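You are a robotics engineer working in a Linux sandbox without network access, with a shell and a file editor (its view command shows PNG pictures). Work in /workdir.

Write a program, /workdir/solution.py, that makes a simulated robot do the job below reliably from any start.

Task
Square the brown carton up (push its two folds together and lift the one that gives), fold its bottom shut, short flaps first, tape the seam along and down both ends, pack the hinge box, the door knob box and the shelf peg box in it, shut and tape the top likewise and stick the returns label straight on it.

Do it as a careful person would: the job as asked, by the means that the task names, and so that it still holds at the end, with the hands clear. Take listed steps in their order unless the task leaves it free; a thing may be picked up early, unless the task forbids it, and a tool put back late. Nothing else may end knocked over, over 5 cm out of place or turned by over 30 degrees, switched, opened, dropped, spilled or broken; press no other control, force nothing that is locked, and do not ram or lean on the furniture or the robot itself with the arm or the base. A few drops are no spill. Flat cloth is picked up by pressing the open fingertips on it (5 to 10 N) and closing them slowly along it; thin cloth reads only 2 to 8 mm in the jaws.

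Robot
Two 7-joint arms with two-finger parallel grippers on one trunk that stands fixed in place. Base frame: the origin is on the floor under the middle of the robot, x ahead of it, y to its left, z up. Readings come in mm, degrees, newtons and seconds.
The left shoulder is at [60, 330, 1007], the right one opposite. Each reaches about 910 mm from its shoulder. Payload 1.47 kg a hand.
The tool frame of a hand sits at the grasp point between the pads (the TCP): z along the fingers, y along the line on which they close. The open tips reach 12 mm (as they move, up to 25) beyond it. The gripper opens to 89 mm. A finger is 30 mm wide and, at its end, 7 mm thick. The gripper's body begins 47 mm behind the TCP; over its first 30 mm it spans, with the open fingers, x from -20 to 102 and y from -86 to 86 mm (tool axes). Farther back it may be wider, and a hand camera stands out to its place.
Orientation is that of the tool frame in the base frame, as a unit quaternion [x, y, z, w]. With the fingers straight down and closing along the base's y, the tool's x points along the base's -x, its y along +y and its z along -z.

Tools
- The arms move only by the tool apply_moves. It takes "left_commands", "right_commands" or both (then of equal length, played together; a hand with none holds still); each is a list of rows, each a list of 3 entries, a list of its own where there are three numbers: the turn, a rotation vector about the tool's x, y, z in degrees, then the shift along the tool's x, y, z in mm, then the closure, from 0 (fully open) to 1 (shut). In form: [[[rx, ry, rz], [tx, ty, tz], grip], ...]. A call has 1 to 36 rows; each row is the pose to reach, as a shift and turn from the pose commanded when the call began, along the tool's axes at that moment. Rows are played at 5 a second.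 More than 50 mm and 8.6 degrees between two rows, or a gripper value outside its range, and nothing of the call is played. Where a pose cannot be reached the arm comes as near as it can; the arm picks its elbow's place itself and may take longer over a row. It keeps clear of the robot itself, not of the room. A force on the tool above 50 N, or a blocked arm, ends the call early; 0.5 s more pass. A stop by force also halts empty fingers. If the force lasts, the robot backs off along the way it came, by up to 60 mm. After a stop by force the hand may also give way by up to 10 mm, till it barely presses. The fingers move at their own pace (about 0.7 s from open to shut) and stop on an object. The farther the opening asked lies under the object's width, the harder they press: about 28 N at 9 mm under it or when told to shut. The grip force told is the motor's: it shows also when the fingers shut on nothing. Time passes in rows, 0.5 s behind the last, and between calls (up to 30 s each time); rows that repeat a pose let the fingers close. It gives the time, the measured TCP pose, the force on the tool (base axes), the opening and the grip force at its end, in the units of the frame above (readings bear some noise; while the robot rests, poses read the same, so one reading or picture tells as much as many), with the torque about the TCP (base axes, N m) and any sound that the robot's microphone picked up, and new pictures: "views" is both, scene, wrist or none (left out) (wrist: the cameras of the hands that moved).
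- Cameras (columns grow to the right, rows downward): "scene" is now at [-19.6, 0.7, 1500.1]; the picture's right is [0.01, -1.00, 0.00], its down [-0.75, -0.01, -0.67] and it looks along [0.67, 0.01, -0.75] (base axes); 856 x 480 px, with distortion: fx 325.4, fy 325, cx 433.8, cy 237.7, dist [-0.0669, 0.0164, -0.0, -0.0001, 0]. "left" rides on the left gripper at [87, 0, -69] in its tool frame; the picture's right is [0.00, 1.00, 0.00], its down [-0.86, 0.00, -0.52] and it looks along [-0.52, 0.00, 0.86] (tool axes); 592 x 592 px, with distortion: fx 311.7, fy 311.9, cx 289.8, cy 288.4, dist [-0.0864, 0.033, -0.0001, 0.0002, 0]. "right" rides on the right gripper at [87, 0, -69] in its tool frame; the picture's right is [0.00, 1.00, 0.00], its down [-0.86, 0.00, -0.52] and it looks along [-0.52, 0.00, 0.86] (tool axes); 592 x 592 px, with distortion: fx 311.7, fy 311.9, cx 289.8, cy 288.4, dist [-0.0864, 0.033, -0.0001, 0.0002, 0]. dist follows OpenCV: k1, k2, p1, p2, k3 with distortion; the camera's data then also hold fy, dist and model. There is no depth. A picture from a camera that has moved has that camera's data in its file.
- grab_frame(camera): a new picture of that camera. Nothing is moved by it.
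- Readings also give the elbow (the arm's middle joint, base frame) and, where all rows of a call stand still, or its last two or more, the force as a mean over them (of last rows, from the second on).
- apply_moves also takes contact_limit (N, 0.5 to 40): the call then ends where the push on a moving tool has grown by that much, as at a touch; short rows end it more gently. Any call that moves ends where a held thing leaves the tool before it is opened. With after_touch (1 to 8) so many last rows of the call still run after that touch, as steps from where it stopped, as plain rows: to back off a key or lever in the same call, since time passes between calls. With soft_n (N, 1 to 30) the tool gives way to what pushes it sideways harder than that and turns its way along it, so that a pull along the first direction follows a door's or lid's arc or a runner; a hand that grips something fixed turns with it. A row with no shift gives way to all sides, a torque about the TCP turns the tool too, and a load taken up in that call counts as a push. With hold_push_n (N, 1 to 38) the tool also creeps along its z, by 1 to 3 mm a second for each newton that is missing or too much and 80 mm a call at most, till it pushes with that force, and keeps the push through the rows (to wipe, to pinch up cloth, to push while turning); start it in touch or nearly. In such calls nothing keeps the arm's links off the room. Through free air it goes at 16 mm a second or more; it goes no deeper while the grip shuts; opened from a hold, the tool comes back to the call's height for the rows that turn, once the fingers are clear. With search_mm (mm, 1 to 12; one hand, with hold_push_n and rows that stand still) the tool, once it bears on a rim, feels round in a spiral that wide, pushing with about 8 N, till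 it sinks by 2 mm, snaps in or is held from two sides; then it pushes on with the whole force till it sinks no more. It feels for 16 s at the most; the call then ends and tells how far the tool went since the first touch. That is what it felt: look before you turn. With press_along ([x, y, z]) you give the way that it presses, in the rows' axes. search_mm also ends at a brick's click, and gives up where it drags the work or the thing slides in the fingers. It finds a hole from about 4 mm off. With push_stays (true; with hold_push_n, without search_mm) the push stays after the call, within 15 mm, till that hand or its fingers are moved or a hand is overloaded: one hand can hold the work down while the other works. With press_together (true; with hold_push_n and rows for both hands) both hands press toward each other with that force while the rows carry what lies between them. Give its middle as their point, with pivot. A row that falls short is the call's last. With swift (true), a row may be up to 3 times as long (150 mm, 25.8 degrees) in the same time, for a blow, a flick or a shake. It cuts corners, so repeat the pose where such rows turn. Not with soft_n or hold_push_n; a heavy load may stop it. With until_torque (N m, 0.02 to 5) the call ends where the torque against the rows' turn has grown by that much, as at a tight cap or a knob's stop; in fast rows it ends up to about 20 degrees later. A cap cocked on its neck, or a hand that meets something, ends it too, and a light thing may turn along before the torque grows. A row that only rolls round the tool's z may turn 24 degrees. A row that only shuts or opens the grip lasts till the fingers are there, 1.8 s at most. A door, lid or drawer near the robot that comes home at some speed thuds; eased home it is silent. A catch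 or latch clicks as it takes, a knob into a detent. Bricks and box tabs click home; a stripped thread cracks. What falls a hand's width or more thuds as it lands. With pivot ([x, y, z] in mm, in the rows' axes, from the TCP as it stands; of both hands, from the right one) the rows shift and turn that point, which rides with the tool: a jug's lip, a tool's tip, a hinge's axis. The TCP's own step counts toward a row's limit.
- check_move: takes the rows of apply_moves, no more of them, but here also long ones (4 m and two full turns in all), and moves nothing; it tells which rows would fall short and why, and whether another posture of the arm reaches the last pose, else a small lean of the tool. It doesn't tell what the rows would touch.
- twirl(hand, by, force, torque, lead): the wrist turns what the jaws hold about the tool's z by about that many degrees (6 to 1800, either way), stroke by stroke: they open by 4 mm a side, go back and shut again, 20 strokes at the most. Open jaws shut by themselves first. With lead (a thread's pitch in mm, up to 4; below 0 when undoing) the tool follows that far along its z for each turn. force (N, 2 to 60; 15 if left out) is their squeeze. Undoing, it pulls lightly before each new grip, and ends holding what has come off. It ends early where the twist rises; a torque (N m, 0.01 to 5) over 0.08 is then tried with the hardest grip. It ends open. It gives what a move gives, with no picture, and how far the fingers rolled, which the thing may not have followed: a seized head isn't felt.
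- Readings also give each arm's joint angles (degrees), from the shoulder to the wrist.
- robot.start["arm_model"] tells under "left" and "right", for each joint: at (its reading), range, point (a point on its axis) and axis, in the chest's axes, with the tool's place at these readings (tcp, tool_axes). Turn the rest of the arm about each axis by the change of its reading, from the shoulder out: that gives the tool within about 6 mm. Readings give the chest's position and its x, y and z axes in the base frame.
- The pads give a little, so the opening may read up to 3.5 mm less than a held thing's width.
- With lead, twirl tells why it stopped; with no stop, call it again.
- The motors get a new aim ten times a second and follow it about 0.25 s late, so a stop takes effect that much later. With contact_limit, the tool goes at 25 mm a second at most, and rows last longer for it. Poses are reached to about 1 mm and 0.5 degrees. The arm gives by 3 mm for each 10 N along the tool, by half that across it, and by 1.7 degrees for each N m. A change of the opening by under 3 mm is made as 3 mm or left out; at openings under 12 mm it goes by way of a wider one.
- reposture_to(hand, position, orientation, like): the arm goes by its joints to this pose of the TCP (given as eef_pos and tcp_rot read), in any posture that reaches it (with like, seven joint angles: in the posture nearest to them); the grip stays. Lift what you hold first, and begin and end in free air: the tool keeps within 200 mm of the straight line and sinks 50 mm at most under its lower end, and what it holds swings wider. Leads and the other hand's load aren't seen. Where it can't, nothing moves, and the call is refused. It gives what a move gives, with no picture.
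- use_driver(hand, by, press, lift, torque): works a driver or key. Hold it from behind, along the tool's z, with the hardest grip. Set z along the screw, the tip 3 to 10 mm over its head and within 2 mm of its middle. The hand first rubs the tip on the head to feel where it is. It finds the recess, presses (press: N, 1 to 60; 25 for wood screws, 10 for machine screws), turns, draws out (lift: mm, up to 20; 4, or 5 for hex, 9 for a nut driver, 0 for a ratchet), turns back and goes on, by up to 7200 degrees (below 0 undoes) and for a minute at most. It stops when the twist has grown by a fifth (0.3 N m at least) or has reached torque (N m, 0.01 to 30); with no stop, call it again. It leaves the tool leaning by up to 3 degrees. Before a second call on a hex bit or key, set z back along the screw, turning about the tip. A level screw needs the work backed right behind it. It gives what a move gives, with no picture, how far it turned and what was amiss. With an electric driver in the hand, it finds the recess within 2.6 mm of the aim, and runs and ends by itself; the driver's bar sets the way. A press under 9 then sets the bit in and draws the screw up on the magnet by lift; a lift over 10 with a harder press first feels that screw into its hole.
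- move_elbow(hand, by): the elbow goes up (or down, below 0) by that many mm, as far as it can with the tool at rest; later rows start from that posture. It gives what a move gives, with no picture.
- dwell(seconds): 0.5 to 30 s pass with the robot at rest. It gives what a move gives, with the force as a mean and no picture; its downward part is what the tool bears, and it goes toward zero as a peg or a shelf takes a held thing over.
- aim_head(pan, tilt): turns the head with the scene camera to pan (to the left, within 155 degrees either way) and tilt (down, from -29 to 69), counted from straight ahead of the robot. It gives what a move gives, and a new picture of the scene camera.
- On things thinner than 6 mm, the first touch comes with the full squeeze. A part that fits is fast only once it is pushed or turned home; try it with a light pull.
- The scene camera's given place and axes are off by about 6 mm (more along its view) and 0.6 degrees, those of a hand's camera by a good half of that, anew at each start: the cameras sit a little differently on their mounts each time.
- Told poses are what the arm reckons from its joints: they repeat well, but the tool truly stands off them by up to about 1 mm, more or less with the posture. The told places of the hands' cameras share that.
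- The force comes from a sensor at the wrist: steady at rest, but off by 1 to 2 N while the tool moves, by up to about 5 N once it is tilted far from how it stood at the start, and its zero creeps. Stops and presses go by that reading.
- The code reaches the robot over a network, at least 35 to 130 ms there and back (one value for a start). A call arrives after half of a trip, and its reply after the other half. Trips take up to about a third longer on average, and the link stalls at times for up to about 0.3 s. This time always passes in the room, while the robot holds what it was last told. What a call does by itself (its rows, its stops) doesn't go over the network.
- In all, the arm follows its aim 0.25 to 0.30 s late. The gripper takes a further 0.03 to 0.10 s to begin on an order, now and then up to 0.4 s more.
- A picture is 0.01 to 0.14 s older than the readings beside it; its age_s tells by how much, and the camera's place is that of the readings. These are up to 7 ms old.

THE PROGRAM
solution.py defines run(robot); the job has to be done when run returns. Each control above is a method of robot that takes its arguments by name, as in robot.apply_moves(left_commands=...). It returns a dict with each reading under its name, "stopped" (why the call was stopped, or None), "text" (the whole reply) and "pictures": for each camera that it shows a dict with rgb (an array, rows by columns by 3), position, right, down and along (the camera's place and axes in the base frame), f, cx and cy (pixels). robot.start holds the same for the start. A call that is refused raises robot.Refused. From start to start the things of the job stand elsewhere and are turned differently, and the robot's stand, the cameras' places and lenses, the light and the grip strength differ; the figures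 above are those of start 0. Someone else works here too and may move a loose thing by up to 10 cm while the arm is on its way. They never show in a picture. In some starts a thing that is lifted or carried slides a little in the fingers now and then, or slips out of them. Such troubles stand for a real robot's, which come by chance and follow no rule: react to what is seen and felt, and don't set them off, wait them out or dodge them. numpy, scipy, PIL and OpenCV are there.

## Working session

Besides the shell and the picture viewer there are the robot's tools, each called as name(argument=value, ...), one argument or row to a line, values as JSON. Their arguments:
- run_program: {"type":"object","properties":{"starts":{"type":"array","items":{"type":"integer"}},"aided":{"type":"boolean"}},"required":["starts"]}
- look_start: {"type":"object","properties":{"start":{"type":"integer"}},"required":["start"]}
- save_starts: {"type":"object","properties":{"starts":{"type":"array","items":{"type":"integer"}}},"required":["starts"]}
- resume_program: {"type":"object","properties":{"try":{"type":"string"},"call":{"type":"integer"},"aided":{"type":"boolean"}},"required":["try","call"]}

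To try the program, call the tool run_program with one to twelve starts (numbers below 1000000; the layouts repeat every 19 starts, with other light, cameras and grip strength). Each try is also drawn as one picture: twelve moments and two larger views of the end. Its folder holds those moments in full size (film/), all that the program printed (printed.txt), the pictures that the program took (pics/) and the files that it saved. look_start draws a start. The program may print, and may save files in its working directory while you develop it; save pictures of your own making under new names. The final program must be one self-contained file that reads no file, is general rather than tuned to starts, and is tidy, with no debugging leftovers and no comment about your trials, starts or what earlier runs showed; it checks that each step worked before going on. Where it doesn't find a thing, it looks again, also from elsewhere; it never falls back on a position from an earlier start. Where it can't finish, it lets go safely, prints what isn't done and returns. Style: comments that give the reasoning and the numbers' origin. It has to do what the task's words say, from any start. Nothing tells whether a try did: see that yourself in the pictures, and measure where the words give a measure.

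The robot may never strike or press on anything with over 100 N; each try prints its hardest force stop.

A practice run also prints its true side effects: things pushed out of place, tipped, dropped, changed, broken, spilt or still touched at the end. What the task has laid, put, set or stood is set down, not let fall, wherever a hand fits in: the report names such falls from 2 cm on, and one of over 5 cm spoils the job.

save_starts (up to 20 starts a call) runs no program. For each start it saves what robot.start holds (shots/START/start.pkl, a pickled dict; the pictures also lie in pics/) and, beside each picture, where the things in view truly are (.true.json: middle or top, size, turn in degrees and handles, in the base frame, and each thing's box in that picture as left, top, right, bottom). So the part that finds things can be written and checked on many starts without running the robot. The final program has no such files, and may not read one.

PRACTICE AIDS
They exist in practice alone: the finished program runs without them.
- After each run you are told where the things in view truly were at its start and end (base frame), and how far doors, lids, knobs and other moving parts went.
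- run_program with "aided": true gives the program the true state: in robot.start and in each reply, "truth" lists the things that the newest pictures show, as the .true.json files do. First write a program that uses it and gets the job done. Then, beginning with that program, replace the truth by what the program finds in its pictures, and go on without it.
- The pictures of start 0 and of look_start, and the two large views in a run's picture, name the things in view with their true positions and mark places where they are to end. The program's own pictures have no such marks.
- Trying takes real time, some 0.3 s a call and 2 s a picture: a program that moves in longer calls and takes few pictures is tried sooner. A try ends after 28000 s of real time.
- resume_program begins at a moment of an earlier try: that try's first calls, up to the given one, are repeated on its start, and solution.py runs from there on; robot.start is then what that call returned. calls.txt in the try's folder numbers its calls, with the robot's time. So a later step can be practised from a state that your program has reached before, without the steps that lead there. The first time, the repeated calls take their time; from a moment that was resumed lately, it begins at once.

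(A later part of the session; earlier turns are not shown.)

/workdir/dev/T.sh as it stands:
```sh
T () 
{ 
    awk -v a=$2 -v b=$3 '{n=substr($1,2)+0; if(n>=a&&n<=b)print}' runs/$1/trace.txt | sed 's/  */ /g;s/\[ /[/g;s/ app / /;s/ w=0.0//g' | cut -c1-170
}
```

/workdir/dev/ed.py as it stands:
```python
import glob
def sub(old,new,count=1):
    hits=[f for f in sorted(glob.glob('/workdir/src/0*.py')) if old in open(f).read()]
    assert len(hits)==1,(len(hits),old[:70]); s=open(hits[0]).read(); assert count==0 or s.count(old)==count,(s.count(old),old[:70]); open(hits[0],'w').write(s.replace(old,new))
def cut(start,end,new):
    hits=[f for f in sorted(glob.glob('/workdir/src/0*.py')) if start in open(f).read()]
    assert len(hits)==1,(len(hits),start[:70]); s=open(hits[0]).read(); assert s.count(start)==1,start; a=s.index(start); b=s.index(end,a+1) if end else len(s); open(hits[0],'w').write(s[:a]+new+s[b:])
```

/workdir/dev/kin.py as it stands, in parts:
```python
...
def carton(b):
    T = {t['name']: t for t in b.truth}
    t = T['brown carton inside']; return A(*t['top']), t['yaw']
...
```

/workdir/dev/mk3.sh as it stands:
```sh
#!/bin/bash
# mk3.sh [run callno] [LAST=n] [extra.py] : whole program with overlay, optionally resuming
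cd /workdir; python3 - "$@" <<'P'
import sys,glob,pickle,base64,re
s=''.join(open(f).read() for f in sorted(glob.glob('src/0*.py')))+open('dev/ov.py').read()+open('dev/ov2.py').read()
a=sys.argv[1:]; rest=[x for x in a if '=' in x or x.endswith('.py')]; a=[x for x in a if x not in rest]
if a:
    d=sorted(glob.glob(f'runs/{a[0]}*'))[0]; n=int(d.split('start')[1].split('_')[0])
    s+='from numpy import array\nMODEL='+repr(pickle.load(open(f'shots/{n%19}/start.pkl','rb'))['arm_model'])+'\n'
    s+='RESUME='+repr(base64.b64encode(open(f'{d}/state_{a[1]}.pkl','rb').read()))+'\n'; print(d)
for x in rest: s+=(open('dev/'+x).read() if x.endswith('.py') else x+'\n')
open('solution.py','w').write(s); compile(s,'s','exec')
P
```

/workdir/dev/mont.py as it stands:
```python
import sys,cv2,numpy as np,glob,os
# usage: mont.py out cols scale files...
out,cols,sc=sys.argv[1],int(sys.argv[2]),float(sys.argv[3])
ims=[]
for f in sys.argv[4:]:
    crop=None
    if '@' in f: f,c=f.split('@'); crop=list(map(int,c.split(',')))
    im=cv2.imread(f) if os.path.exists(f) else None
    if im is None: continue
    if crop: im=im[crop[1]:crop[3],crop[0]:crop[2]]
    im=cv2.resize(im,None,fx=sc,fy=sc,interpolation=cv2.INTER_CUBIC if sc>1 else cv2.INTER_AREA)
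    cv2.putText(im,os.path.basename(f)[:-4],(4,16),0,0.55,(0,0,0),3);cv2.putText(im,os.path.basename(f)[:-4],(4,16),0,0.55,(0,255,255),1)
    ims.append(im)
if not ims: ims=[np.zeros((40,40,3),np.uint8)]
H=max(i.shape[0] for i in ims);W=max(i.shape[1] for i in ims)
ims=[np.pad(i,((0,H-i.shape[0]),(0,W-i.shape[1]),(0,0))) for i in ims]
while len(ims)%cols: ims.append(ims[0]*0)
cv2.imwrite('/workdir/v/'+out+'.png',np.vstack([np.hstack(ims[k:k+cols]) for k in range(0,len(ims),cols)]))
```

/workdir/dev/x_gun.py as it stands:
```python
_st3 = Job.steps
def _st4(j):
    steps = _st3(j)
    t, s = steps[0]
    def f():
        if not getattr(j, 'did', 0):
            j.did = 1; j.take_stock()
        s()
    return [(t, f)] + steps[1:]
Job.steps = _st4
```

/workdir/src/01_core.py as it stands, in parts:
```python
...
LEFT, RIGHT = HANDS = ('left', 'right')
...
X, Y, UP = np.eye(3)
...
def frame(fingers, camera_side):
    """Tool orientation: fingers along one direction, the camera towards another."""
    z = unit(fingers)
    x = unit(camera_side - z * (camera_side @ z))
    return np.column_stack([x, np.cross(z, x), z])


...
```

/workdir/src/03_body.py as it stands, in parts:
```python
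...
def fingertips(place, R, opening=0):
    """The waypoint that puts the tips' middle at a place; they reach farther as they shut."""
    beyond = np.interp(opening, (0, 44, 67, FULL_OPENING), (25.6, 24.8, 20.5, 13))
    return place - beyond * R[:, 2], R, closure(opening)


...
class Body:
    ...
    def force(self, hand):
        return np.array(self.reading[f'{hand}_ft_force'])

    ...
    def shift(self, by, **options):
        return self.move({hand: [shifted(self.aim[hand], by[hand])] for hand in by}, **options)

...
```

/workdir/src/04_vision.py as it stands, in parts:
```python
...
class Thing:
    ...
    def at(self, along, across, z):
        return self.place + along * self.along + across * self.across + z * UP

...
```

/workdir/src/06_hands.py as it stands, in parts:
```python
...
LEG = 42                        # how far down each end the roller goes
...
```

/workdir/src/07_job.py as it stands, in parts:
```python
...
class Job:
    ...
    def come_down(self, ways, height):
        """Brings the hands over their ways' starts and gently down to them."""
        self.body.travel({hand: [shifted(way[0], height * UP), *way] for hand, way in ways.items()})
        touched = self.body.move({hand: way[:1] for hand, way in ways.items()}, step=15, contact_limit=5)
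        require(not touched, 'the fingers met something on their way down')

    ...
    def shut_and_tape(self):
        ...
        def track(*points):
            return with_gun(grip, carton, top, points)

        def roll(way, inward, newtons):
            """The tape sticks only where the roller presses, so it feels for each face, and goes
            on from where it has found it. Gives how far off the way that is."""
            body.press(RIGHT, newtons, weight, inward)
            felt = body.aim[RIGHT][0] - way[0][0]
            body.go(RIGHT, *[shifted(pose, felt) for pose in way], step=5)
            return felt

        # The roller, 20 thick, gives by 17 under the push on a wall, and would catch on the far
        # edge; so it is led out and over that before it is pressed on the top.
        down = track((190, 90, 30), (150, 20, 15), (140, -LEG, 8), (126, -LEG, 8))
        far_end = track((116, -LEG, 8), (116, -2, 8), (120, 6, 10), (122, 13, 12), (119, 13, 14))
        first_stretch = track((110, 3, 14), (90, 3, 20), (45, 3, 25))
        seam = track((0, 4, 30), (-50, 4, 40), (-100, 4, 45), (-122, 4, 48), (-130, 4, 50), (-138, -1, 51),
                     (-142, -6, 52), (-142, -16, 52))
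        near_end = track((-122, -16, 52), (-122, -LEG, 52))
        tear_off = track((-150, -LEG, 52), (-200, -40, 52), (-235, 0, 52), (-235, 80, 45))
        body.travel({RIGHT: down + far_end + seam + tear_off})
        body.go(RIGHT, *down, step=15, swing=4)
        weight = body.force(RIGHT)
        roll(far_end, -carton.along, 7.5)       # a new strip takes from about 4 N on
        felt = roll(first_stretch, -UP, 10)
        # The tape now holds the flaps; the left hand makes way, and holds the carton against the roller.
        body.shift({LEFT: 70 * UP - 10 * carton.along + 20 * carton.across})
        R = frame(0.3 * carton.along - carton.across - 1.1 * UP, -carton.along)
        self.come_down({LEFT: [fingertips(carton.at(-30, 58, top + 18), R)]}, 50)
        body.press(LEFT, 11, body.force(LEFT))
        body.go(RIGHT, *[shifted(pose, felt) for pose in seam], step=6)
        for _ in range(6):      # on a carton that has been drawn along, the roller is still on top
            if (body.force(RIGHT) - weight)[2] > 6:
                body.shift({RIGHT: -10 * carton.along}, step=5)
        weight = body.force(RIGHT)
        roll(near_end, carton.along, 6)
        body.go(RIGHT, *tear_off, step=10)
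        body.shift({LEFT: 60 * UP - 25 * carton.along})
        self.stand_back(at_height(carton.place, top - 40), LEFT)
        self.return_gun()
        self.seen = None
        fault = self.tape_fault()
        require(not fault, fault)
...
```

```bash
cd /workdir; python3 - <<'E'
exec(open('/workdir/dev/ed.py').read())
sub('''        # The roller, 20 thick, gives by 17 under the push on a wall, and would catch on the far
        # edge; so it is led out and over that before it is pressed on the top.
''','''        def leave_face(normal, newtons, onward):
            """Goes on while a face still pushes back; a roller that turned too early would jam."""
            for _ in range(6):
                if (body.force(RIGHT) - weight) @ normal > newtons:
                    body.shift({RIGHT: onward}, step=5)

        # The roller is 20 thick, and the grip lets it give by 17 under the push on a wall.
''')
sub('''        far_end = track((116, -LEG, 8), (116, -2, 8), (120, 6, 10), (122, 13, 12), (119, 13, 14))
        first_stretch = track((110, 3, 14), (90, 3, 20), (45, 3, 25))
''','''        far_end = track((116, -LEG, 8), (116, -2, 8), (116, 9, 15))
        first_stretch = track((100, 3, 15), (85, 3, 20), (45, 3, 25))
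''')
sub('''        felt = roll(first_stretch, -UP, 10)
''','''        leave_face(carton.along, 2.5, 3 * UP)
        body.shift({RIGHT: -9 * carton.along}, step=3)      # else the push would roll it off the edge
        felt = roll(first_stretch, -UP, 10)
''')
sub('''        for _ in range(6):      # on a carton that has been drawn along, the roller is still on top
            if (body.force(RIGHT) - weight)[2] > 6:
                body.shift({RIGHT: -10 * carton.along}, step=5)
''','''        leave_face(UP, 6, -10 * carton.along)
''')
E
ls runs/070_start15/state*; dev/mk3.sh 068_start15 362 LAST=8 ALLOW=0 x_gun.py
```

```text
runs/070_start15/state_377.pkl
runs/070_start15/state_515.pkl
runs/070_start15/state_625.pkl
runs/070_start15/state_736.pkl
runs/068_start15
```

resume_program(
  try="068_start15",
  call=362,
  aided=true,
)

```text
start 15: the program ran to its end; ended at 806 s after 127 calls; force stops 0; side effects: returns back bottom is still touched; returns gun is still touched; picture: runs/071_start15/film.png
truly, at the start (base frame, mm): brown carton middle [625.0, -217.0, 722.0], turned -87.0 degrees; hinge box middle [535.0, 29.0, 738.0], turned -89.0 degrees; brown carton inside top [581.0, -219.0, 798.0], turned -87.0 degrees; door knob box middle [569.0, 175.0, 739.0], turned -37.0 degrees; shelf peg box middle [736.0, 162.0, 735.0], turned -1.0 degrees; returns label middle [660.0, 10.0, 795.0], turned -76.0 degrees; brown carton left bottom flap middle [539.0, -186.0, 728.0], turned to 0.0 degrees (shut 90.0, open 0.0); brown carton front bottom flap middle [536.0, -221.0, 722.0], turned to 0.0 degrees (shut 90.0, open 0.0); brown carton back bottom flap middle [544.0, -371.0, 731.0], turned to 0.0 degrees (shut 90.0, open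 0.0); brown carton left wall middle [623.0, -182.0, 728.0], turned to 2.0 degrees (shut 90.0, open 0.0); brown carton back wall middle [632.0, -367.0, 731.0], turned to 178.0 degrees (shut 90.0, open 0.0); brown carton left top flap middle [708.0, -178.0, 728.0], turned to 0.0 degrees (shut 90.0, open 0.0); brown carton front top flap middle [714.0, -213.0, 722.0], turned to 0.0 degrees (shut 90.0, open 0.0); label feeder middle [686.0, 16.0, 757.0], turned -76.0 degrees; brown carton back top flap middle [721.0, -362.0, 731.0], turned to 0.0 degrees (shut 90.0, open 0.0)
truly, at the end (base frame, mm): brown carton middle [477.0, -309.0, 846.0], turned -52.0 degrees; hinge box middle [632.0, 258.0, 738.0], turned -89.0 degrees; door knob box middle [569.0, 175.0, 739.0], turned -37.0 degrees; shelf peg box middle [736.0, 162.0, 735.0], turned -1.0 degrees; returns label middle [660.0, 10.0, 795.0], turned -76.0 degrees; brown carton back bottom flap middle [571.0, -243.0, 897.0], turned to 90.3 degrees (shut 90.0, open 0.0); brown carton back wall middle [601.0, -219.0, 846.0], turned to 92.6 degrees (shut 90.0, open 0.0); brown carton left bottom flap middle [492.0, -207.0, 893.0], turned to 90.0 degrees (shut 90.0, open 0.0); red tape gun middle [371.0, -44.0, 984.0], turned -52.0 degrees; brown carton front bottom flap middle [507.0, -285.0, 897.0], turned to 90.3 degrees (shut 90.0, open 0.0); brown carton left wall middle [470.0, -176.0, 846.0], turned to 87.4 degrees (shut 90.0, open 0.0); brown carton right bottom flap middle [586.0, -321.0, 892.0], turned to 91.5 degrees (shut 90.0, open 0.0); brown carton back top flap middle [602.0, -219.0, 758.0], turned to -0.4 degrees (shut 90.0, open 0.0); brown carton right wall middle [608.0, -352.0, 846.0], turned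 to 87.4 degrees (shut 90.0, open 0.0); brown carton left top flap middle [470.0, -176.0, 762.0], turned to -0.6 degrees (shut 90.0, open 0.0); label feeder middle [686.0, 16.0, 757.0], turned -76.0 degrees
truly, parts that move: brown carton left bottom flap turns from 90 (shut) to 0 (open) degrees: 0 at the start, 0 to 90.3 on the way, 90 at the end; brown carton front bottom flap turns from 90 (shut) to 0 (open) degrees: 0 at the start, 0 to 90.3 on the way, 90.3 at the end; brown carton back bottom flap turns from 90 (shut) to 0 (open) degrees: 0 at the start, 0 to 90.3 on the way, 90.3 at the end; brown carton left wall turns from 90 (shut) to 0 (open) degrees: 2 at the start, 2 to 87.5 on the way, 87.4 at the end; brown carton back wall turns from 90 (shut) to 0 (open) degrees: 178 at the start, 92.5 to 178 on the way, 92.6 at the end; brown carton left top flap turns from 90 (shut) to 0 (open) degrees: 0 at the start, -0.7 to 0 on the way, -0.6 at the end; brown carton front top flap turns from 90 (shut) to 0 (open) degrees: 0 at the start, -0.5 to 4.7 on the way, 1.7 at the end; brown carton back top flap turns from 90 (shut) to 0 (open) degrees: 0 at the start, -3.3 to 2.1 on the way, -0.4 at the end
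```

```bash
cd /workdir; dev/L 1 "xxxx" 220; . dev/T.sh; T 071_start15 456 500 | grep -v " rep "
```

```text
== runs/071_start15
 stock #377 [594 -715 -2 90]0.59 [633 257 -91]0.56 [569 174 -37]0.79 [736 161 -180]0.95
[7] #377 stock #404 [596 -746 16]0.87 [633 257 -91]0.56 [569 174 -37]0.80 [735 161 -181]0.94
 see #409 m=0.67 [534 -260 -53 88 96 83 91 54] d=4/1 err [-2. 3.2 -0.9] th=87 [89, 91, 53, 51] z=846 tilt=90
 REFUSED after #439 reposture_to it found no way there; nothing moved
 press #444+9 r went 18.9
 hops #459+8 l [-51 68 130 107 -64 106 -123] -> [-70 -19 59 106 55 105 142] strain 19.6
 press #476+9 r went 24.7
 trouble #487 [573. -187. 921.] [336. 2. 1008.] [[-130. -66. 129. 44. 89. 94. 149.]] [[71. 13. 15. 127. 105. -71. 75.]]
TROUBLE the right hand fell short of its aim
end wall 327
#456 t=751 |l [490.6 -200.3 900.1] F=[1.1 2.3 9.5] w=33.3 |r [602. -314.5 1096.1] F=[0. -1.2 5.2] w=22.1
#457 t=756 |l [490.3 -200.7 900. ] F=[0.9 2. 9.2] w=33.3 |r [549.8 -245.4 1089.8] F=[0.5 -0.6 4. ] w=22.1
#458 t=759 |l [501. -180.2 963.6] F=[0. 0.1 0.2] w=35.4 |r [550.3 -244.8 1090. ] F=[0.7 -0.1 4.4] w=22.1
#459 t=761 |l [480.2 147. 1101.4] F=[0. 0.2 0.5] w=35.4 |r [550.2 -244.9 1090.1] F=[0.7 -0.1 4.4] w=22.1
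#468 t=775 |l [562.1 -202.4 965.3] F=[0.3 -0.1 0.1] |r [550.2 -244.7 1090.2] F=[0.3 0.5 4.7] w=22.1
#469 t=778 |l [564.1 -202.6 917. ] F=[-0.1 0. 0.5] |r [550.2 -244.7 1090.2] F=[0.2 0.4 5. ] w=22.1
#470 t=779 |l [563.7 -202.8 912.3] F=[0.2 0.4 0.5] |r [550.3 -244.6 1090.2] F=[0.2 0.4 4.5] w=22.1
#471 t=780 |l [563.7 -202.3 907. ] F=[0.1 0.4 0.1] |r [550.2 -244.7 1090.2] F=[0.2 0.4 4.9] w=22.1
#472 t=780 |l [563.9 -202.3 904.2] F=[0.3 0.1 2.8] |r [550.2 -244.7 1090.2] F=[0.2 0.4 4.8] w=22.1
#473 t=781 |l [563.6 -202.3 903.1] F=[0. 0.7 7.5] |r [550.2 -244.7 1090.2] F=[0.4 0.5 4.6] w=22.1
#474 t=782 |l [563.6 -202.2 902.7] F=[-0.3 1.3 10.4] |r [550.1 -244.7 1090.2] F=[0.5 0.4 4.4] w=22.1
#475 t=790 |l [563.6 -202.2 902.7] F=[-0.2 1.2 10.3] |r [424.9 -85.7 1060.8] F=[0. -0.6 0.5] w=22.1
#476 t=794 |l [564.1 -201.9 902.7] F=[0.1 1.5 10.5] |r [389.2 -39.8 1025.6] F=[-0.2 0.1 -4.9] w=22.1
#477 t=795 |l [564.1 -201.9 902.7] F=[0. 1.9 10.7] |r [391. -42.3 1025.7] F=[-0.1 0.2 -4.9] w=22.1
#478 t=796 |l [564.1 -201.9 902.7] F=[0.2 1.6 10.6] |r [392.8 -44.8 1025.9] F=[0.1 0. -5.1] w=22.1
#479 t=797 |l [564. -201.9 902.7] F=[0. 1.5 10.7] |r [395.6 -47.3 1026.2] F=[0. 0. -4.7] w=22.1
#480 t=798 |l [564. -201.9 902.7] F=[0.2 1.6 10.7] |r [397. -50.6 1026.1] F=[0.1 0.2 -4.9] w=22.1
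#481 t=798 |l [564. -202. 902.7] F=[0. 1.5 10.7] |r [399.7 -53.1 1025.3] F=[-0.2 0.2 -4.9] w=22.1
#482 t=799 |l [564.1 -202. 902.7] F=[0.2 1.6 10.6] |r [401.2 -54.8 1025.6] F=[-1.1 1.7 -4.6] w=22.1
#483 t=800 |l [564. -202.1 902.7] F=[0.4 1.3 10.5] |r [401.4 -55.7 1026.9] F=[-2.2 3.3 -3.9] w=22.1
#484 t=801 |l [564. -202.3 902.7] F=[0.6 0.7 10.5] |r [401.7 -56.2 1027. ] F=[-2.7 3.7 -3.5] w=22.1
#485 t=802 |l [564. -202.6 902.7] F=[0.8 0. 10.3] |r [402.3 -56.9 1026.7] F=[-2.7 4.3 -3.9] w=22.1
#486 t=804 |l [564.1 -202.9 902.7] F=[1.1 -0.6 10.3] |r [402.3 -56.9 1000.9] F=[-2.5 4. -3.4] w=22.1
#487 t=806 |l [564.1 -202.9 902.7] F=[1. -0.3 10.3] |r [358.3 0.6 996.9] F=[0. 0.2 -4.8] w=22.1
```

```bash
cd /workdir; python3 - <<'E'
exec(open('/workdir/dev/ed.py').read())
sub('''        R = frame(0.3 * carton.along - carton.across - 1.1 * UP, -carton.along)
        self.come_down({LEFT: [fingertips(carton.at(-30, 58, top + 18), R)]}, 50)
''','''        R = frame(0.3 * carton.along - carton.across - 1.1 * UP, carton.along)
        self.come_down({LEFT: [fingertips(carton.at(-30, 58, top + 18), R)]}, 50)
''')
E
python3 dev/mock.py 4 -s $(seq 0 18) | cut -c1-150; dev/M 3.5 | grep -v drag
```

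```text
0 flat [ 628 -231  -90] [ 628 -231  -94] [ 605 -170  -80] [ 605 -170  -35] [ 590 -130    0]
1 flat [ 676 -297  -96] [ 640 -249 -100] [ 605 -170  -80] [ 605 -170  -35] [ 590 -130    0]
2 flat [ 588 -239  -93] [ 576 -227  -88] [ 605 -170  -80] [ 605 -170  -35] [ 590 -130    0]
3 flat [ 658 -286  -89] [ 658 -286  -88] [ 641 -146  -80] [ 641 -170  -35] [626 -94   0]
4 flat [650 -71 -79] [650 -83 -76] [ 605 -170  -60] [ 605 -170  -35] [ 590 -130    0]
5 flat [ 664 -210  -88] [ 652 -222  -88] [ 605 -170  -80] [ 605 -170  -35] [ 602 -118    0]
6 flat [ 579 -180  -90] [ 579 -180  -94] [ 605 -158  -80] [ 605 -170  -35] [ 590 -130    0]
7 flat [ 651 -205  -66] [ 651 -205  -64] [ 605 -170  -80] [ 605 -170  -35] [ 590 -130    0]
8 flat [ 683 -259  -97] [ 671 -283  -76] [ 593 -182  -80] [ 557 -278  -55] [ 554 -166    0]
9 flat [ 662 -254  -89] [ 650 -242  -88] [ 605 -170  -80] [ 593 -170  -35] [ 602 -118    0]
10 flat [ 676 -346  -66] [ 628 -310  -70] [ 605 -170  -80] [ 533 -254  -55] [ 554 -130    0]
11 flat [ 567 -294  -83] [ 555 -294  -88] [ 605 -170  -80] [ 605 -182  -35] [ 590 -130    0]
12 flat [ 627 -224  -87] [ 591 -212  -88] [ 605 -170  -80] [ 605 -170  -35] [ 590 -130    0]
13 flat [ 566 -296  -65] [ 566 -296  -58] [ 593 -170  -80] [ 617 -218  -39] [ 566 -154    0]
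14 flat [ 560 -265  -92] [ 560 -265  -88] [ 605 -170  -80] [ 533 -206  -51] [ 578 -130    0]
15 flat [ 627 -290  -87] [ 591 -314  -88] [ 557 -206  -80] [ 533 -266  -55] [ 542 -166    0]
16 flat [ 640 -326  -83] [ 628 -326  -88] [ 605 -170  -80] [ 605 -194  -39] [ 602 -118    0]
17 flat [ 565 -205  -94] [ 565 -205  -94] [ 593 -170  -80] [ 605 -170  -35] [ 590 -130    0]
18 flat [ 635 -231  -14] [ 599 -183  -52] [ 605 -158  -80] [ 605 -170  -35] [ 578 -130    0]
1 squaring the carton up l 4.4 low@square_up+36 p=[653 -171 735] q=[9 92 64 43 -22 48 -167] plan 3.8 hops 4
3 shutting and taping the top l 6.8 in@shut_and_tape+12 p=[581 -115 858] q=[-101 -54 123 83 54 55 169] plan 9.0 hops 2
8 shutting and taping the top l 5.5 in@shut_and_tape+12 p=[519 -206 846] q=[-97 -58 126 76 57 58 158] plan 7.2 hops 2
16 shutting and taping the top l 6.4 in@shut_and_tape+12 p=[549 -135 858] q=[-94 -55 118 86 59 57 165] plan 8.7 hops 2
```

```bash
cd /workdir; dev/mk3.sh 068_start15 362 LAST=8 ALLOW=0 x_gun.py
```

```text
runs/068_start15
```

resume_program(
  try="068_start15",
  call=362,
  aided=true,
)

```text
start 15: the program ran to its end; ended at 734 s after 82 calls; force stops 0; side effects: returns back bottom is still touched; returns front bottom is still touched; picture: runs/072_start15/film.png
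truly, at the start (base frame, mm): brown carton middle [625.0, -217.0, 722.0], turned -87.0 degrees; hinge box middle [535.0, 29.0, 738.0], turned -89.0 degrees; brown carton inside top [581.0, -219.0, 798.0], turned -87.0 degrees; door knob box middle [569.0, 175.0, 739.0], turned -37.0 degrees; shelf peg box middle [736.0, 162.0, 735.0], turned -1.0 degrees; returns label middle [660.0, 10.0, 795.0], turned -76.0 degrees; brown carton left bottom flap middle [539.0, -186.0, 728.0], turned to 0.0 degrees (shut 90.0, open 0.0); brown carton front bottom flap middle [536.0, -221.0, 722.0], turned to 0.0 degrees (shut 90.0, open 0.0); brown carton back bottom flap middle [544.0, -371.0, 731.0], turned to 0.0 degrees (shut 90.0, open 0.0); brown carton left wall middle [623.0, -182.0, 728.0], turned to 2.0 degrees (shut 90.0, open 0.0); brown carton back wall middle [632.0, -367.0, 731.0], turned to 178.0 degrees (shut 90.0, open 0.0); brown carton left top flap middle [708.0, -178.0, 728.0], turned to 0.0 degrees (shut 90.0, open 0.0); brown carton front top flap middle [714.0, -213.0, 722.0], turned to 0.0 degrees (shut 90.0, open 0.0); label feeder middle [686.0, 16.0, 757.0], turned -76.0 degrees; brown carton back top flap middle [721.0, -362.0, 731.0], turned to 0.0 degrees (shut 90.0, open 0.0)
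truly, at the end (base frame, mm): brown carton middle [475.0, -307.0, 846.0], turned -52.0 degrees; hinge box middle [632.0, 258.0, 738.0], turned -89.0 degrees; door knob box middle [569.0, 175.0, 739.0], turned -37.0 degrees; shelf peg box middle [736.0, 162.0, 735.0], turned -1.0 degrees; returns label middle [660.0, 10.0, 795.0], turned -76.0 degrees; brown carton left bottom flap middle [492.0, -205.0, 893.0], turned to 89.7 degrees (shut 90.0, open 0.0); brown carton left wall middle [470.0, -174.0, 846.0], turned to 87.4 degrees (shut 90.0, open 0.0); brown carton front bottom flap middle [505.0, -284.0, 901.0], turned to 83.7 degrees (shut 90.0, open 0.0); brown carton back bottom flap middle [570.0, -241.0, 899.0], turned to 87.8 degrees (shut 90.0, open 0.0); brown carton back wall middle [601.0, -218.0, 847.0], turned to 92.6 degrees (shut 90.0, open 0.0); brown carton right bottom flap middle [584.0, -320.0, 892.0], turned to 91.5 degrees (shut 90.0, open 0.0); brown carton left top flap middle [469.0, -174.0, 762.0], turned to -0.7 degrees (shut 90.0, open 0.0); brown carton front top flap middle [476.0, -306.0, 758.0], turned to 1.7 degrees (shut 90.0, open 0.0); brown carton back top flap middle [601.0, -218.0, 758.0], turned to -0.0 degrees (shut 90.0, open 0.0); brown carton right wall middle [606.0, -351.0, 847.0], turned to 87.4 degrees (shut 90.0, open 0.0); red tape gun middle [649.0, -748.0, 749.0], turned 22.0 degrees
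truly, parts that move: brown carton left bottom flap turns from 90 (shut) to 0 (open) degrees: 0 at the start, 0 to 90.2 on the way, 89.7 at the end; brown carton front bottom flap turns from 90 (shut) to 0 (open) degrees: 0 at the start, 0 to 89.3 on the way, 83.7 at the end; brown carton back bottom flap turns from 90 (shut) to 0 (open) degrees: 0 at the start, 0 to 90.3 on the way, 87.8 at the end; brown carton left wall turns from 90 (shut) to 0 (open) degrees: 2 at the start, 2 to 87.5 on the way, 87.4 at the end; brown carton back wall turns from 90 (shut) to 0 (open) degrees: 178 at the start, 92.5 to 178 on the way, 92.6 at the end; brown carton left top flap turns from 90 (shut) to 0 (open) degrees: 0 at the start, -0.7 to 0 on the way, -0.7 at the end; brown carton front top flap turns from 90 (shut) to 0 (open) degrees: 0 at the start, -0.8 to 1.7 on the way, 1.7 at the end; brown carton back top flap turns from 90 (shut) to 0 (open) degrees: 0 at the start, 0 to 2.4 on the way, -0 at the end
```

```bash
cd /workdir; dev/L 1 "xxxx" 220; . dev/T.sh; T 072_start15 452 500 | grep -v " rep " | sed 's/|l.*|r/|r/'
```

```text
== runs/072_start15
 stock #377 [594 -715 -2 90]0.60 [633 257 -92]0.57 [569 174 -37]0.78 [735 161 -181]0.96
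[7] #377 stock #404 [600 -725 14]0.87 [633 257 -91]0.56 [569 173 -37]0.80 [735 161 -181]0.97
 see #413 m=0.68 [535 -260 -53 88 96 83 91 54] d=4/1 err [-1.6 3.4 -0.9] th=87 [89, 91, 53, 51] z=846 tilt=90
 STOP #443 stopped in row 8 (right hand): the held thing left the tool; the
 #443 heard: thud
 trouble #443 [485. -197. 930.] [634. -722. 988.] TROUBLE the right hand lost what it carried
end wall 200
```

```bash
cd /workdir; dev/mk3.sh 068_start15 362 LAST=8 ALLOW=3 x_gun.py
```

```text
runs/068_start15
```

resume_program(
  try="068_start15",
  call=362,
  aided=true,
)

```text
start 15: the program ran to its end; ended at 871 s after 162 calls; force stops 0; side effects: none; picture: runs/073_start15/film.png
truly, at the start (base frame, mm): brown carton middle [625.0, -217.0, 722.0], turned -87.0 degrees; hinge box middle [535.0, 29.0, 738.0], turned -89.0 degrees; brown carton inside top [581.0, -219.0, 798.0], turned -87.0 degrees; door knob box middle [569.0, 175.0, 739.0], turned -37.0 degrees; shelf peg box middle [736.0, 162.0, 735.0], turned -1.0 degrees; returns label middle [660.0, 10.0, 795.0], turned -76.0 degrees; brown carton left bottom flap middle [539.0, -186.0, 728.0], turned to 0.0 degrees (shut 90.0, open 0.0); brown carton front bottom flap middle [536.0, -221.0, 722.0], turned to 0.0 degrees (shut 90.0, open 0.0); brown carton back bottom flap middle [544.0, -371.0, 731.0], turned to 0.0 degrees (shut 90.0, open 0.0); brown carton left wall middle [623.0, -182.0, 728.0], turned to 2.0 degrees (shut 90.0, open 0.0); brown carton back wall middle [632.0, -367.0, 731.0], turned to 178.0 degrees (shut 90.0, open 0.0); brown carton left top flap middle [708.0, -178.0, 728.0], turned to 0.0 degrees (shut 90.0, open 0.0); brown carton front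 top flap middle [714.0, -213.0, 722.0], turned to 0.0 degrees (shut 90.0, open 0.0); label feeder middle [686.0, 16.0, 757.0], turned -76.0 degrees; brown carton back top flap middle [721.0, -362.0, 731.0], turned to 0.0 degrees (shut 90.0, open 0.0)
truly, at the end (base frame, mm): brown carton middle [477.0, -306.0, 846.0], turned -50.0 degrees; hinge box middle [632.0, 258.0, 738.0], turned -89.0 degrees; brown carton inside top [536.0, -257.0, 891.0], turned -50.0 degrees; door knob box middle [569.0, 175.0, 739.0], turned -37.0 degrees; shelf peg box middle [736.0, 162.0, 735.0], turned -1.0 degrees; returns label middle [660.0, 10.0, 795.0], turned -76.0 degrees; brown carton right bottom flap middle [587.0, -315.0, 892.0], turned to 91.3 degrees (shut 90.0, open 0.0); brown carton right wall middle [610.0, -345.0, 846.0], turned to 87.4 degrees (shut 90.0, open 0.0); brown carton back bottom flap middle [570.0, -237.0, 897.0], turned to 90.3 degrees (shut 90.0, open 0.0); brown carton front bottom flap middle [506.0, -282.0, 897.0], turned to 90.3 degrees (shut 90.0, open 0.0); brown carton back wall middle [599.0, -212.0, 846.0], turned to 92.6 degrees (shut 90.0, open 0.0); brown carton left bottom flap middle [490.0, -204.0, 893.0], turned to 90.0 degrees (shut 90.0, open 0.0); brown carton right top flap middle [610.0, -345.0, 762.0], turned to 0.7 degrees (shut 90.0, open 0.0); brown carton front top flap middle [478.0, -306.0, 758.0], turned to 1.1 degrees (shut 90.0, open 0.0); brown carton back top flap middle [599.0, -213.0, 758.0], turned to 0.2 degrees (shut 90.0, open 0.0); brown carton left wall middle [466.0, -173.0, 846.0], turned to 87.4 degrees (shut 90.0, open 0.0)
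truly, parts that move: brown carton left bottom flap turns from 90 (shut) to 0 (open) degrees: 0 at the start, 0 to 90.3 on the way, 90 at the end; brown carton front bottom flap turns from 90 (shut) to 0 (open) degrees: 0 at the start, 0 to 90.3 on the way, 90.3 at the end; brown carton back bottom flap turns from 90 (shut) to 0 (open) degrees: 0 at the start, 0 to 90.4 on the way, 90.3 at the end; brown carton left wall turns from 90 (shut) to 0 (open) degrees: 2 at the start, 2 to 87.6 on the way, 87.4 at the end; brown carton back wall turns from 90 (shut) to 0 (open) degrees: 178 at the start, 92.4 to 178 on the way, 92.6 at the end; brown carton left top flap turns from 90 (shut) to 0 (open) degrees: 0 at the start, -0.7 to 0 on the way, -0.6 at the end; brown carton front top flap turns from 90 (shut) to 0 (open) degrees: 0 at the start, -0.5 to 3.4 on the way, 1.1 at the end; brown carton back top flap turns from 90 (shut) to 0 (open) degrees: 0 at the start, -2.4 to 2.1 on the way, 0.2 at the end
```

```bash
cd /workdir; dev/L 1 "xxxx" 220; tail -75 runs/073_start15/trace.txt | grep -v " rep " | grep "|r" | sed 's/|l.*|r/|r/;s/  */ /g' | cut -c1-90
```

```text
== runs/073_start15
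 stock #377 [593 -715 -2 90]0.59 [633 257 -91]0.57 [569 174 -37]0.82 [736 161 -181]0.95
[7] #377 stock #404 [602 -745 18]0.86 [632 257 -90]0.58 [569 174 -37]0.80 [735 161 -181]0.95
 see #413 m=0.69 [534 -260 -53 88 96 83 91 54] d=4/1 err [-1.8 3.1 -0.9] th=87 [89, 91, 53, 51] z=846 tilt=90
 REFUSED after #446 reposture_to it found no way there; nothing moved
 press #451+10 r went 20.5
 press #481+8 r went 23.1
 REFUSED after #497 reposture_to it found no way there; nothing moved
 REFUSED after #499 reposture_to it found no way there; nothing moved
[8] #521 end wall 469
#442 t=736 app |r [ 653.8 -733.5 779.3] F=[-0.2 0.1 -5. ] w=22.1
#443 t=738 app |r [ 653.6 -732.6 979.5] F=[-0.1 -0.1 -5.1] w=22.1
#444 t=741 app |r [ 520.6 -409.5 1182.9] F=[ 0. -0.1 -5. ] w=22.1
#450 t=750 app |r [ 628.4 -351.8 1160.4] F=[-0.1 -0.1 -5. ] w=22.1
#451 t=754 app |r [ 631.9 -357.7 1040.6] F=[ 1. -1.5 -4.9] w=22.1
#452 t=754 app |r [ 630.8 -354.5 1040.7] F=[ 1.4 -2.5 -4.8] w=22.1
#453 t=755 app |r [ 628.8 -352.8 1041.3] F=[ 2.6 -3.2 -4.9] w=22.1
#454 t=756 app |r [ 627.5 -351.2 1041.2] F=[ 3. -4. -4.8] w=22.1
#455 t=757 app |r [ 626.4 -349.9 1041.9] F=[ 3.4 -4.8 -4.7] w=22.1
#456 t=758 app |r [ 625.7 -349.7 1041.4] F=[ 3.6 -5.1 -4.5] w=22.1
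#457 t=758 app |r [ 624.5 -347.8 1041.6] F=[ 4.4 -5.8 -4.2] w=22.4
#458 t=759 app |r [ 624.2 -347.5 1041.6] F=[ 4.5 -6.1 -4.2] w=22.4
#459 t=760 app |r [ 623.7 -347.3 1041.8] F=[ 4.7 -6.1 -4.1] w=22.4
#460 t=761 app |r [ 623.4 -346.3 1041.8] F=[ 4.6 -6.2 -4.2] w=22.8
#461 t=762 app |r [ 622.6 -345.6 1041.8] F=[ 4.8 -6.4 -4.2] w=22.8
#462 t=765 app |r [ 607.3 -324.9 1092.5] F=[ 2.5 -3.9 -3.1] w=22.8
#463 t=766 app |r [ 607.1 -324.1 1096.4] F=[ 1.8 -3.2 -1.5] w=22.4
#464 t=767 app |r [ 602.2 -317. 1098.4] F=[ 2.9 -3.8 1.1] w=22.4
#465 t=768 app |r [ 602.4 -317.4 1097.4] F=[ 2.8 -3.5 3. ] w=22.4
#466 t=769 app |r [ 602.6 -317.3 1096.7] F=[ 3.1 -3.5 3.6] w=22.4
#467 t=770 app |r [ 602.6 -317.5 1096. ] F=[ 3.3 -3.6 3.5] w=22.4
#468 t=770 app |r [ 603. -317.5 1095.4] F=[ 3.2 -3.4 3.9] w=22.4
#469 t=775 app |r [ 548.2 -245.7 1089.3] F=[ 0.3 -0.8 4.9] w=22.1
#470 t=776 app |r [ 548.3 -245.5 1089.6] F=[ 0.4 -0.5 4.7] w=22.1
#471 t=778 app |r [ 548.2 -245.2 1089.5] F=[ 0.5 -0.2 4.9] w=22.1
#472 t=786 app |r [ 547.8 -245.2 1089.6] F=[0.2 0. 5. ] w=22.1
#473 t=788 app |r [ 547.9 -245. 1089.6] F=[ 0.5 -0.1 4.9] w=22.1
#474 t=789 app |r [ 547.9 -245. 1089.6] F=[0.4 0.1 5.2] w=22.1
#475 t=790 app |r [ 547.9 -245. 1089.6] F=[ 0.3 -0.1 5.1] w=22.1
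#476 t=791 app |r [ 548.3 -244.9 1089.6] F=[0.5 0. 4.8] w=22.1
#477 t=792 app |r [ 548.2 -244.9 1089.6] F=[0.6 0. 4.7] w=22.1
#478 t=793 app |r [ 548.2 -245. 1089.7] F=[0.6 0. 4.5] w=22.1
#479 t=794 app |r [ 548.2 -245. 1089.7] F=[0.6 0. 4.5] w=22.1
#480 t=801 app |r [ 423. -85.6 1061. ] F=[ 0.3 -0.1 0.6] w=22.1
#481 t=806 app |r [ 388.2 -39.6 1025.3] F=[ 0. 0.4 -4.7] w=22.1
#482 t=807 app |r [ 389.8 -41.8 1025.5] F=[-0.2 0.4 -4.7] w=22.1
#483 t=808 app |r [ 391.6 -44. 1025.7] F=[-0.2 0.2 -4.9] w=22.1
#484 t=808 app |r [ 394.2 -47.6 1026.1] F=[-0.2 0.2 -4.8] w=22.1
#485 t=809 app |r [ 395.6 -49.6 1024.9] F=[-0.1 0.4 -5. ] w=22.1
#486 t=810 app |r [ 397.8 -51.9 1025.1] F=[-0.5 0.9 -4.5] w=22.1
#487 t=811 app |r [ 398.7 -53.3 1025.6] F=[-1.7 2.4 -3.7] w=22.1
#488 t=812 app |r [ 399.3 -54.1 1025.7] F=[-1.9 2.8 -4.9] w=22.1
#489 t=812 app |r [ 400.3 -55.2 1026. ] F=[-3.2 3.7 -3.1] w=22.1
#490 t=814 app |r [400.2 -55.5 999.7] F=[-2.7 2.9 -3.2] w=22.1
#491 t=820 app |r [ 343.6 17.6 1131.5] F=[-0.1 -0.2 -4.8] w=22.1
#492 t=821 app |r [ 343.9 17.7 1131.6] F=[-0.1 0. -4.7] w=22.1
#493 t=824 app |r [ 343.8 17.9 1131.6] F=[-0.4 0.3 -4.9] w=22.1
#494 t=826 app |r [ 343.9 17.7 1131.5] F=[-0.3 0.3 -4.9] w=22.1
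#496 t=830 app |r [ 495.3 -439. 1187. ] F=[-0.1 0.1 -4.7] w=22.1
#503 t=842 app |r [ 626. -634.3 930.1] F=[ 0.1 0.1 -4. ] w=22.1
#504 t=844 app |r [ 623.4 -634.7 769.6] F=[-0.4 0.2 -4.5] w=22.1
#505 t=848 app |r [ 623.7 -634.6 731.4] F=[ 0.4 0.2 -2.5] w=22.1 STOP
#506 t=849 app |r [ 623.5 -634.7 731.4] F=[-0.2 0.1 -0.6] w=52.7
#507 t=851 app |r [ 625.1 -634.2 901.4] F=[ 0. 0.5 -0.9] w=52.7
#508 t=853 app |r [ 536.2 -411.6 1113.1] F=[ 0.5 0.3 -0.9] w=52.7
#513 t=861 app |r [ 460.5 -407.9 1110.3] F=[-0.3 0.2 -1. ] w=88.7
#517 t=863 app |r [ 486.1 -409.5 1108.6] F=[ 0. 0.4 -1. ] w=88.7
#518 t=868 app |r [ 642.7 -391.1 982.3] F=[-0.2 0.2 -0.8] w=88.7
#519 t=870 app |r [ 645.2 -387.6 920.4] F=[ 0.2 0.5 -0.9] w=88.4
#521 t=871 app |r [ 633.6 -385.9 991.2] F=[-0.6 0.3 -0.9] w=88.4
```

```bash
cd /workdir/runs/073_start15; ls 05*.png; python3 ../../dev/mont.py a 2 2 0514_left.png@130,130,470,470 0515_right.png@130,130,470,470 0516_scene.png@380,160,600,380 0520_right.png@130,130,470,470
```

```text
0514_left.png
0515_right.png
0516_scene.png
0520_right.png
```

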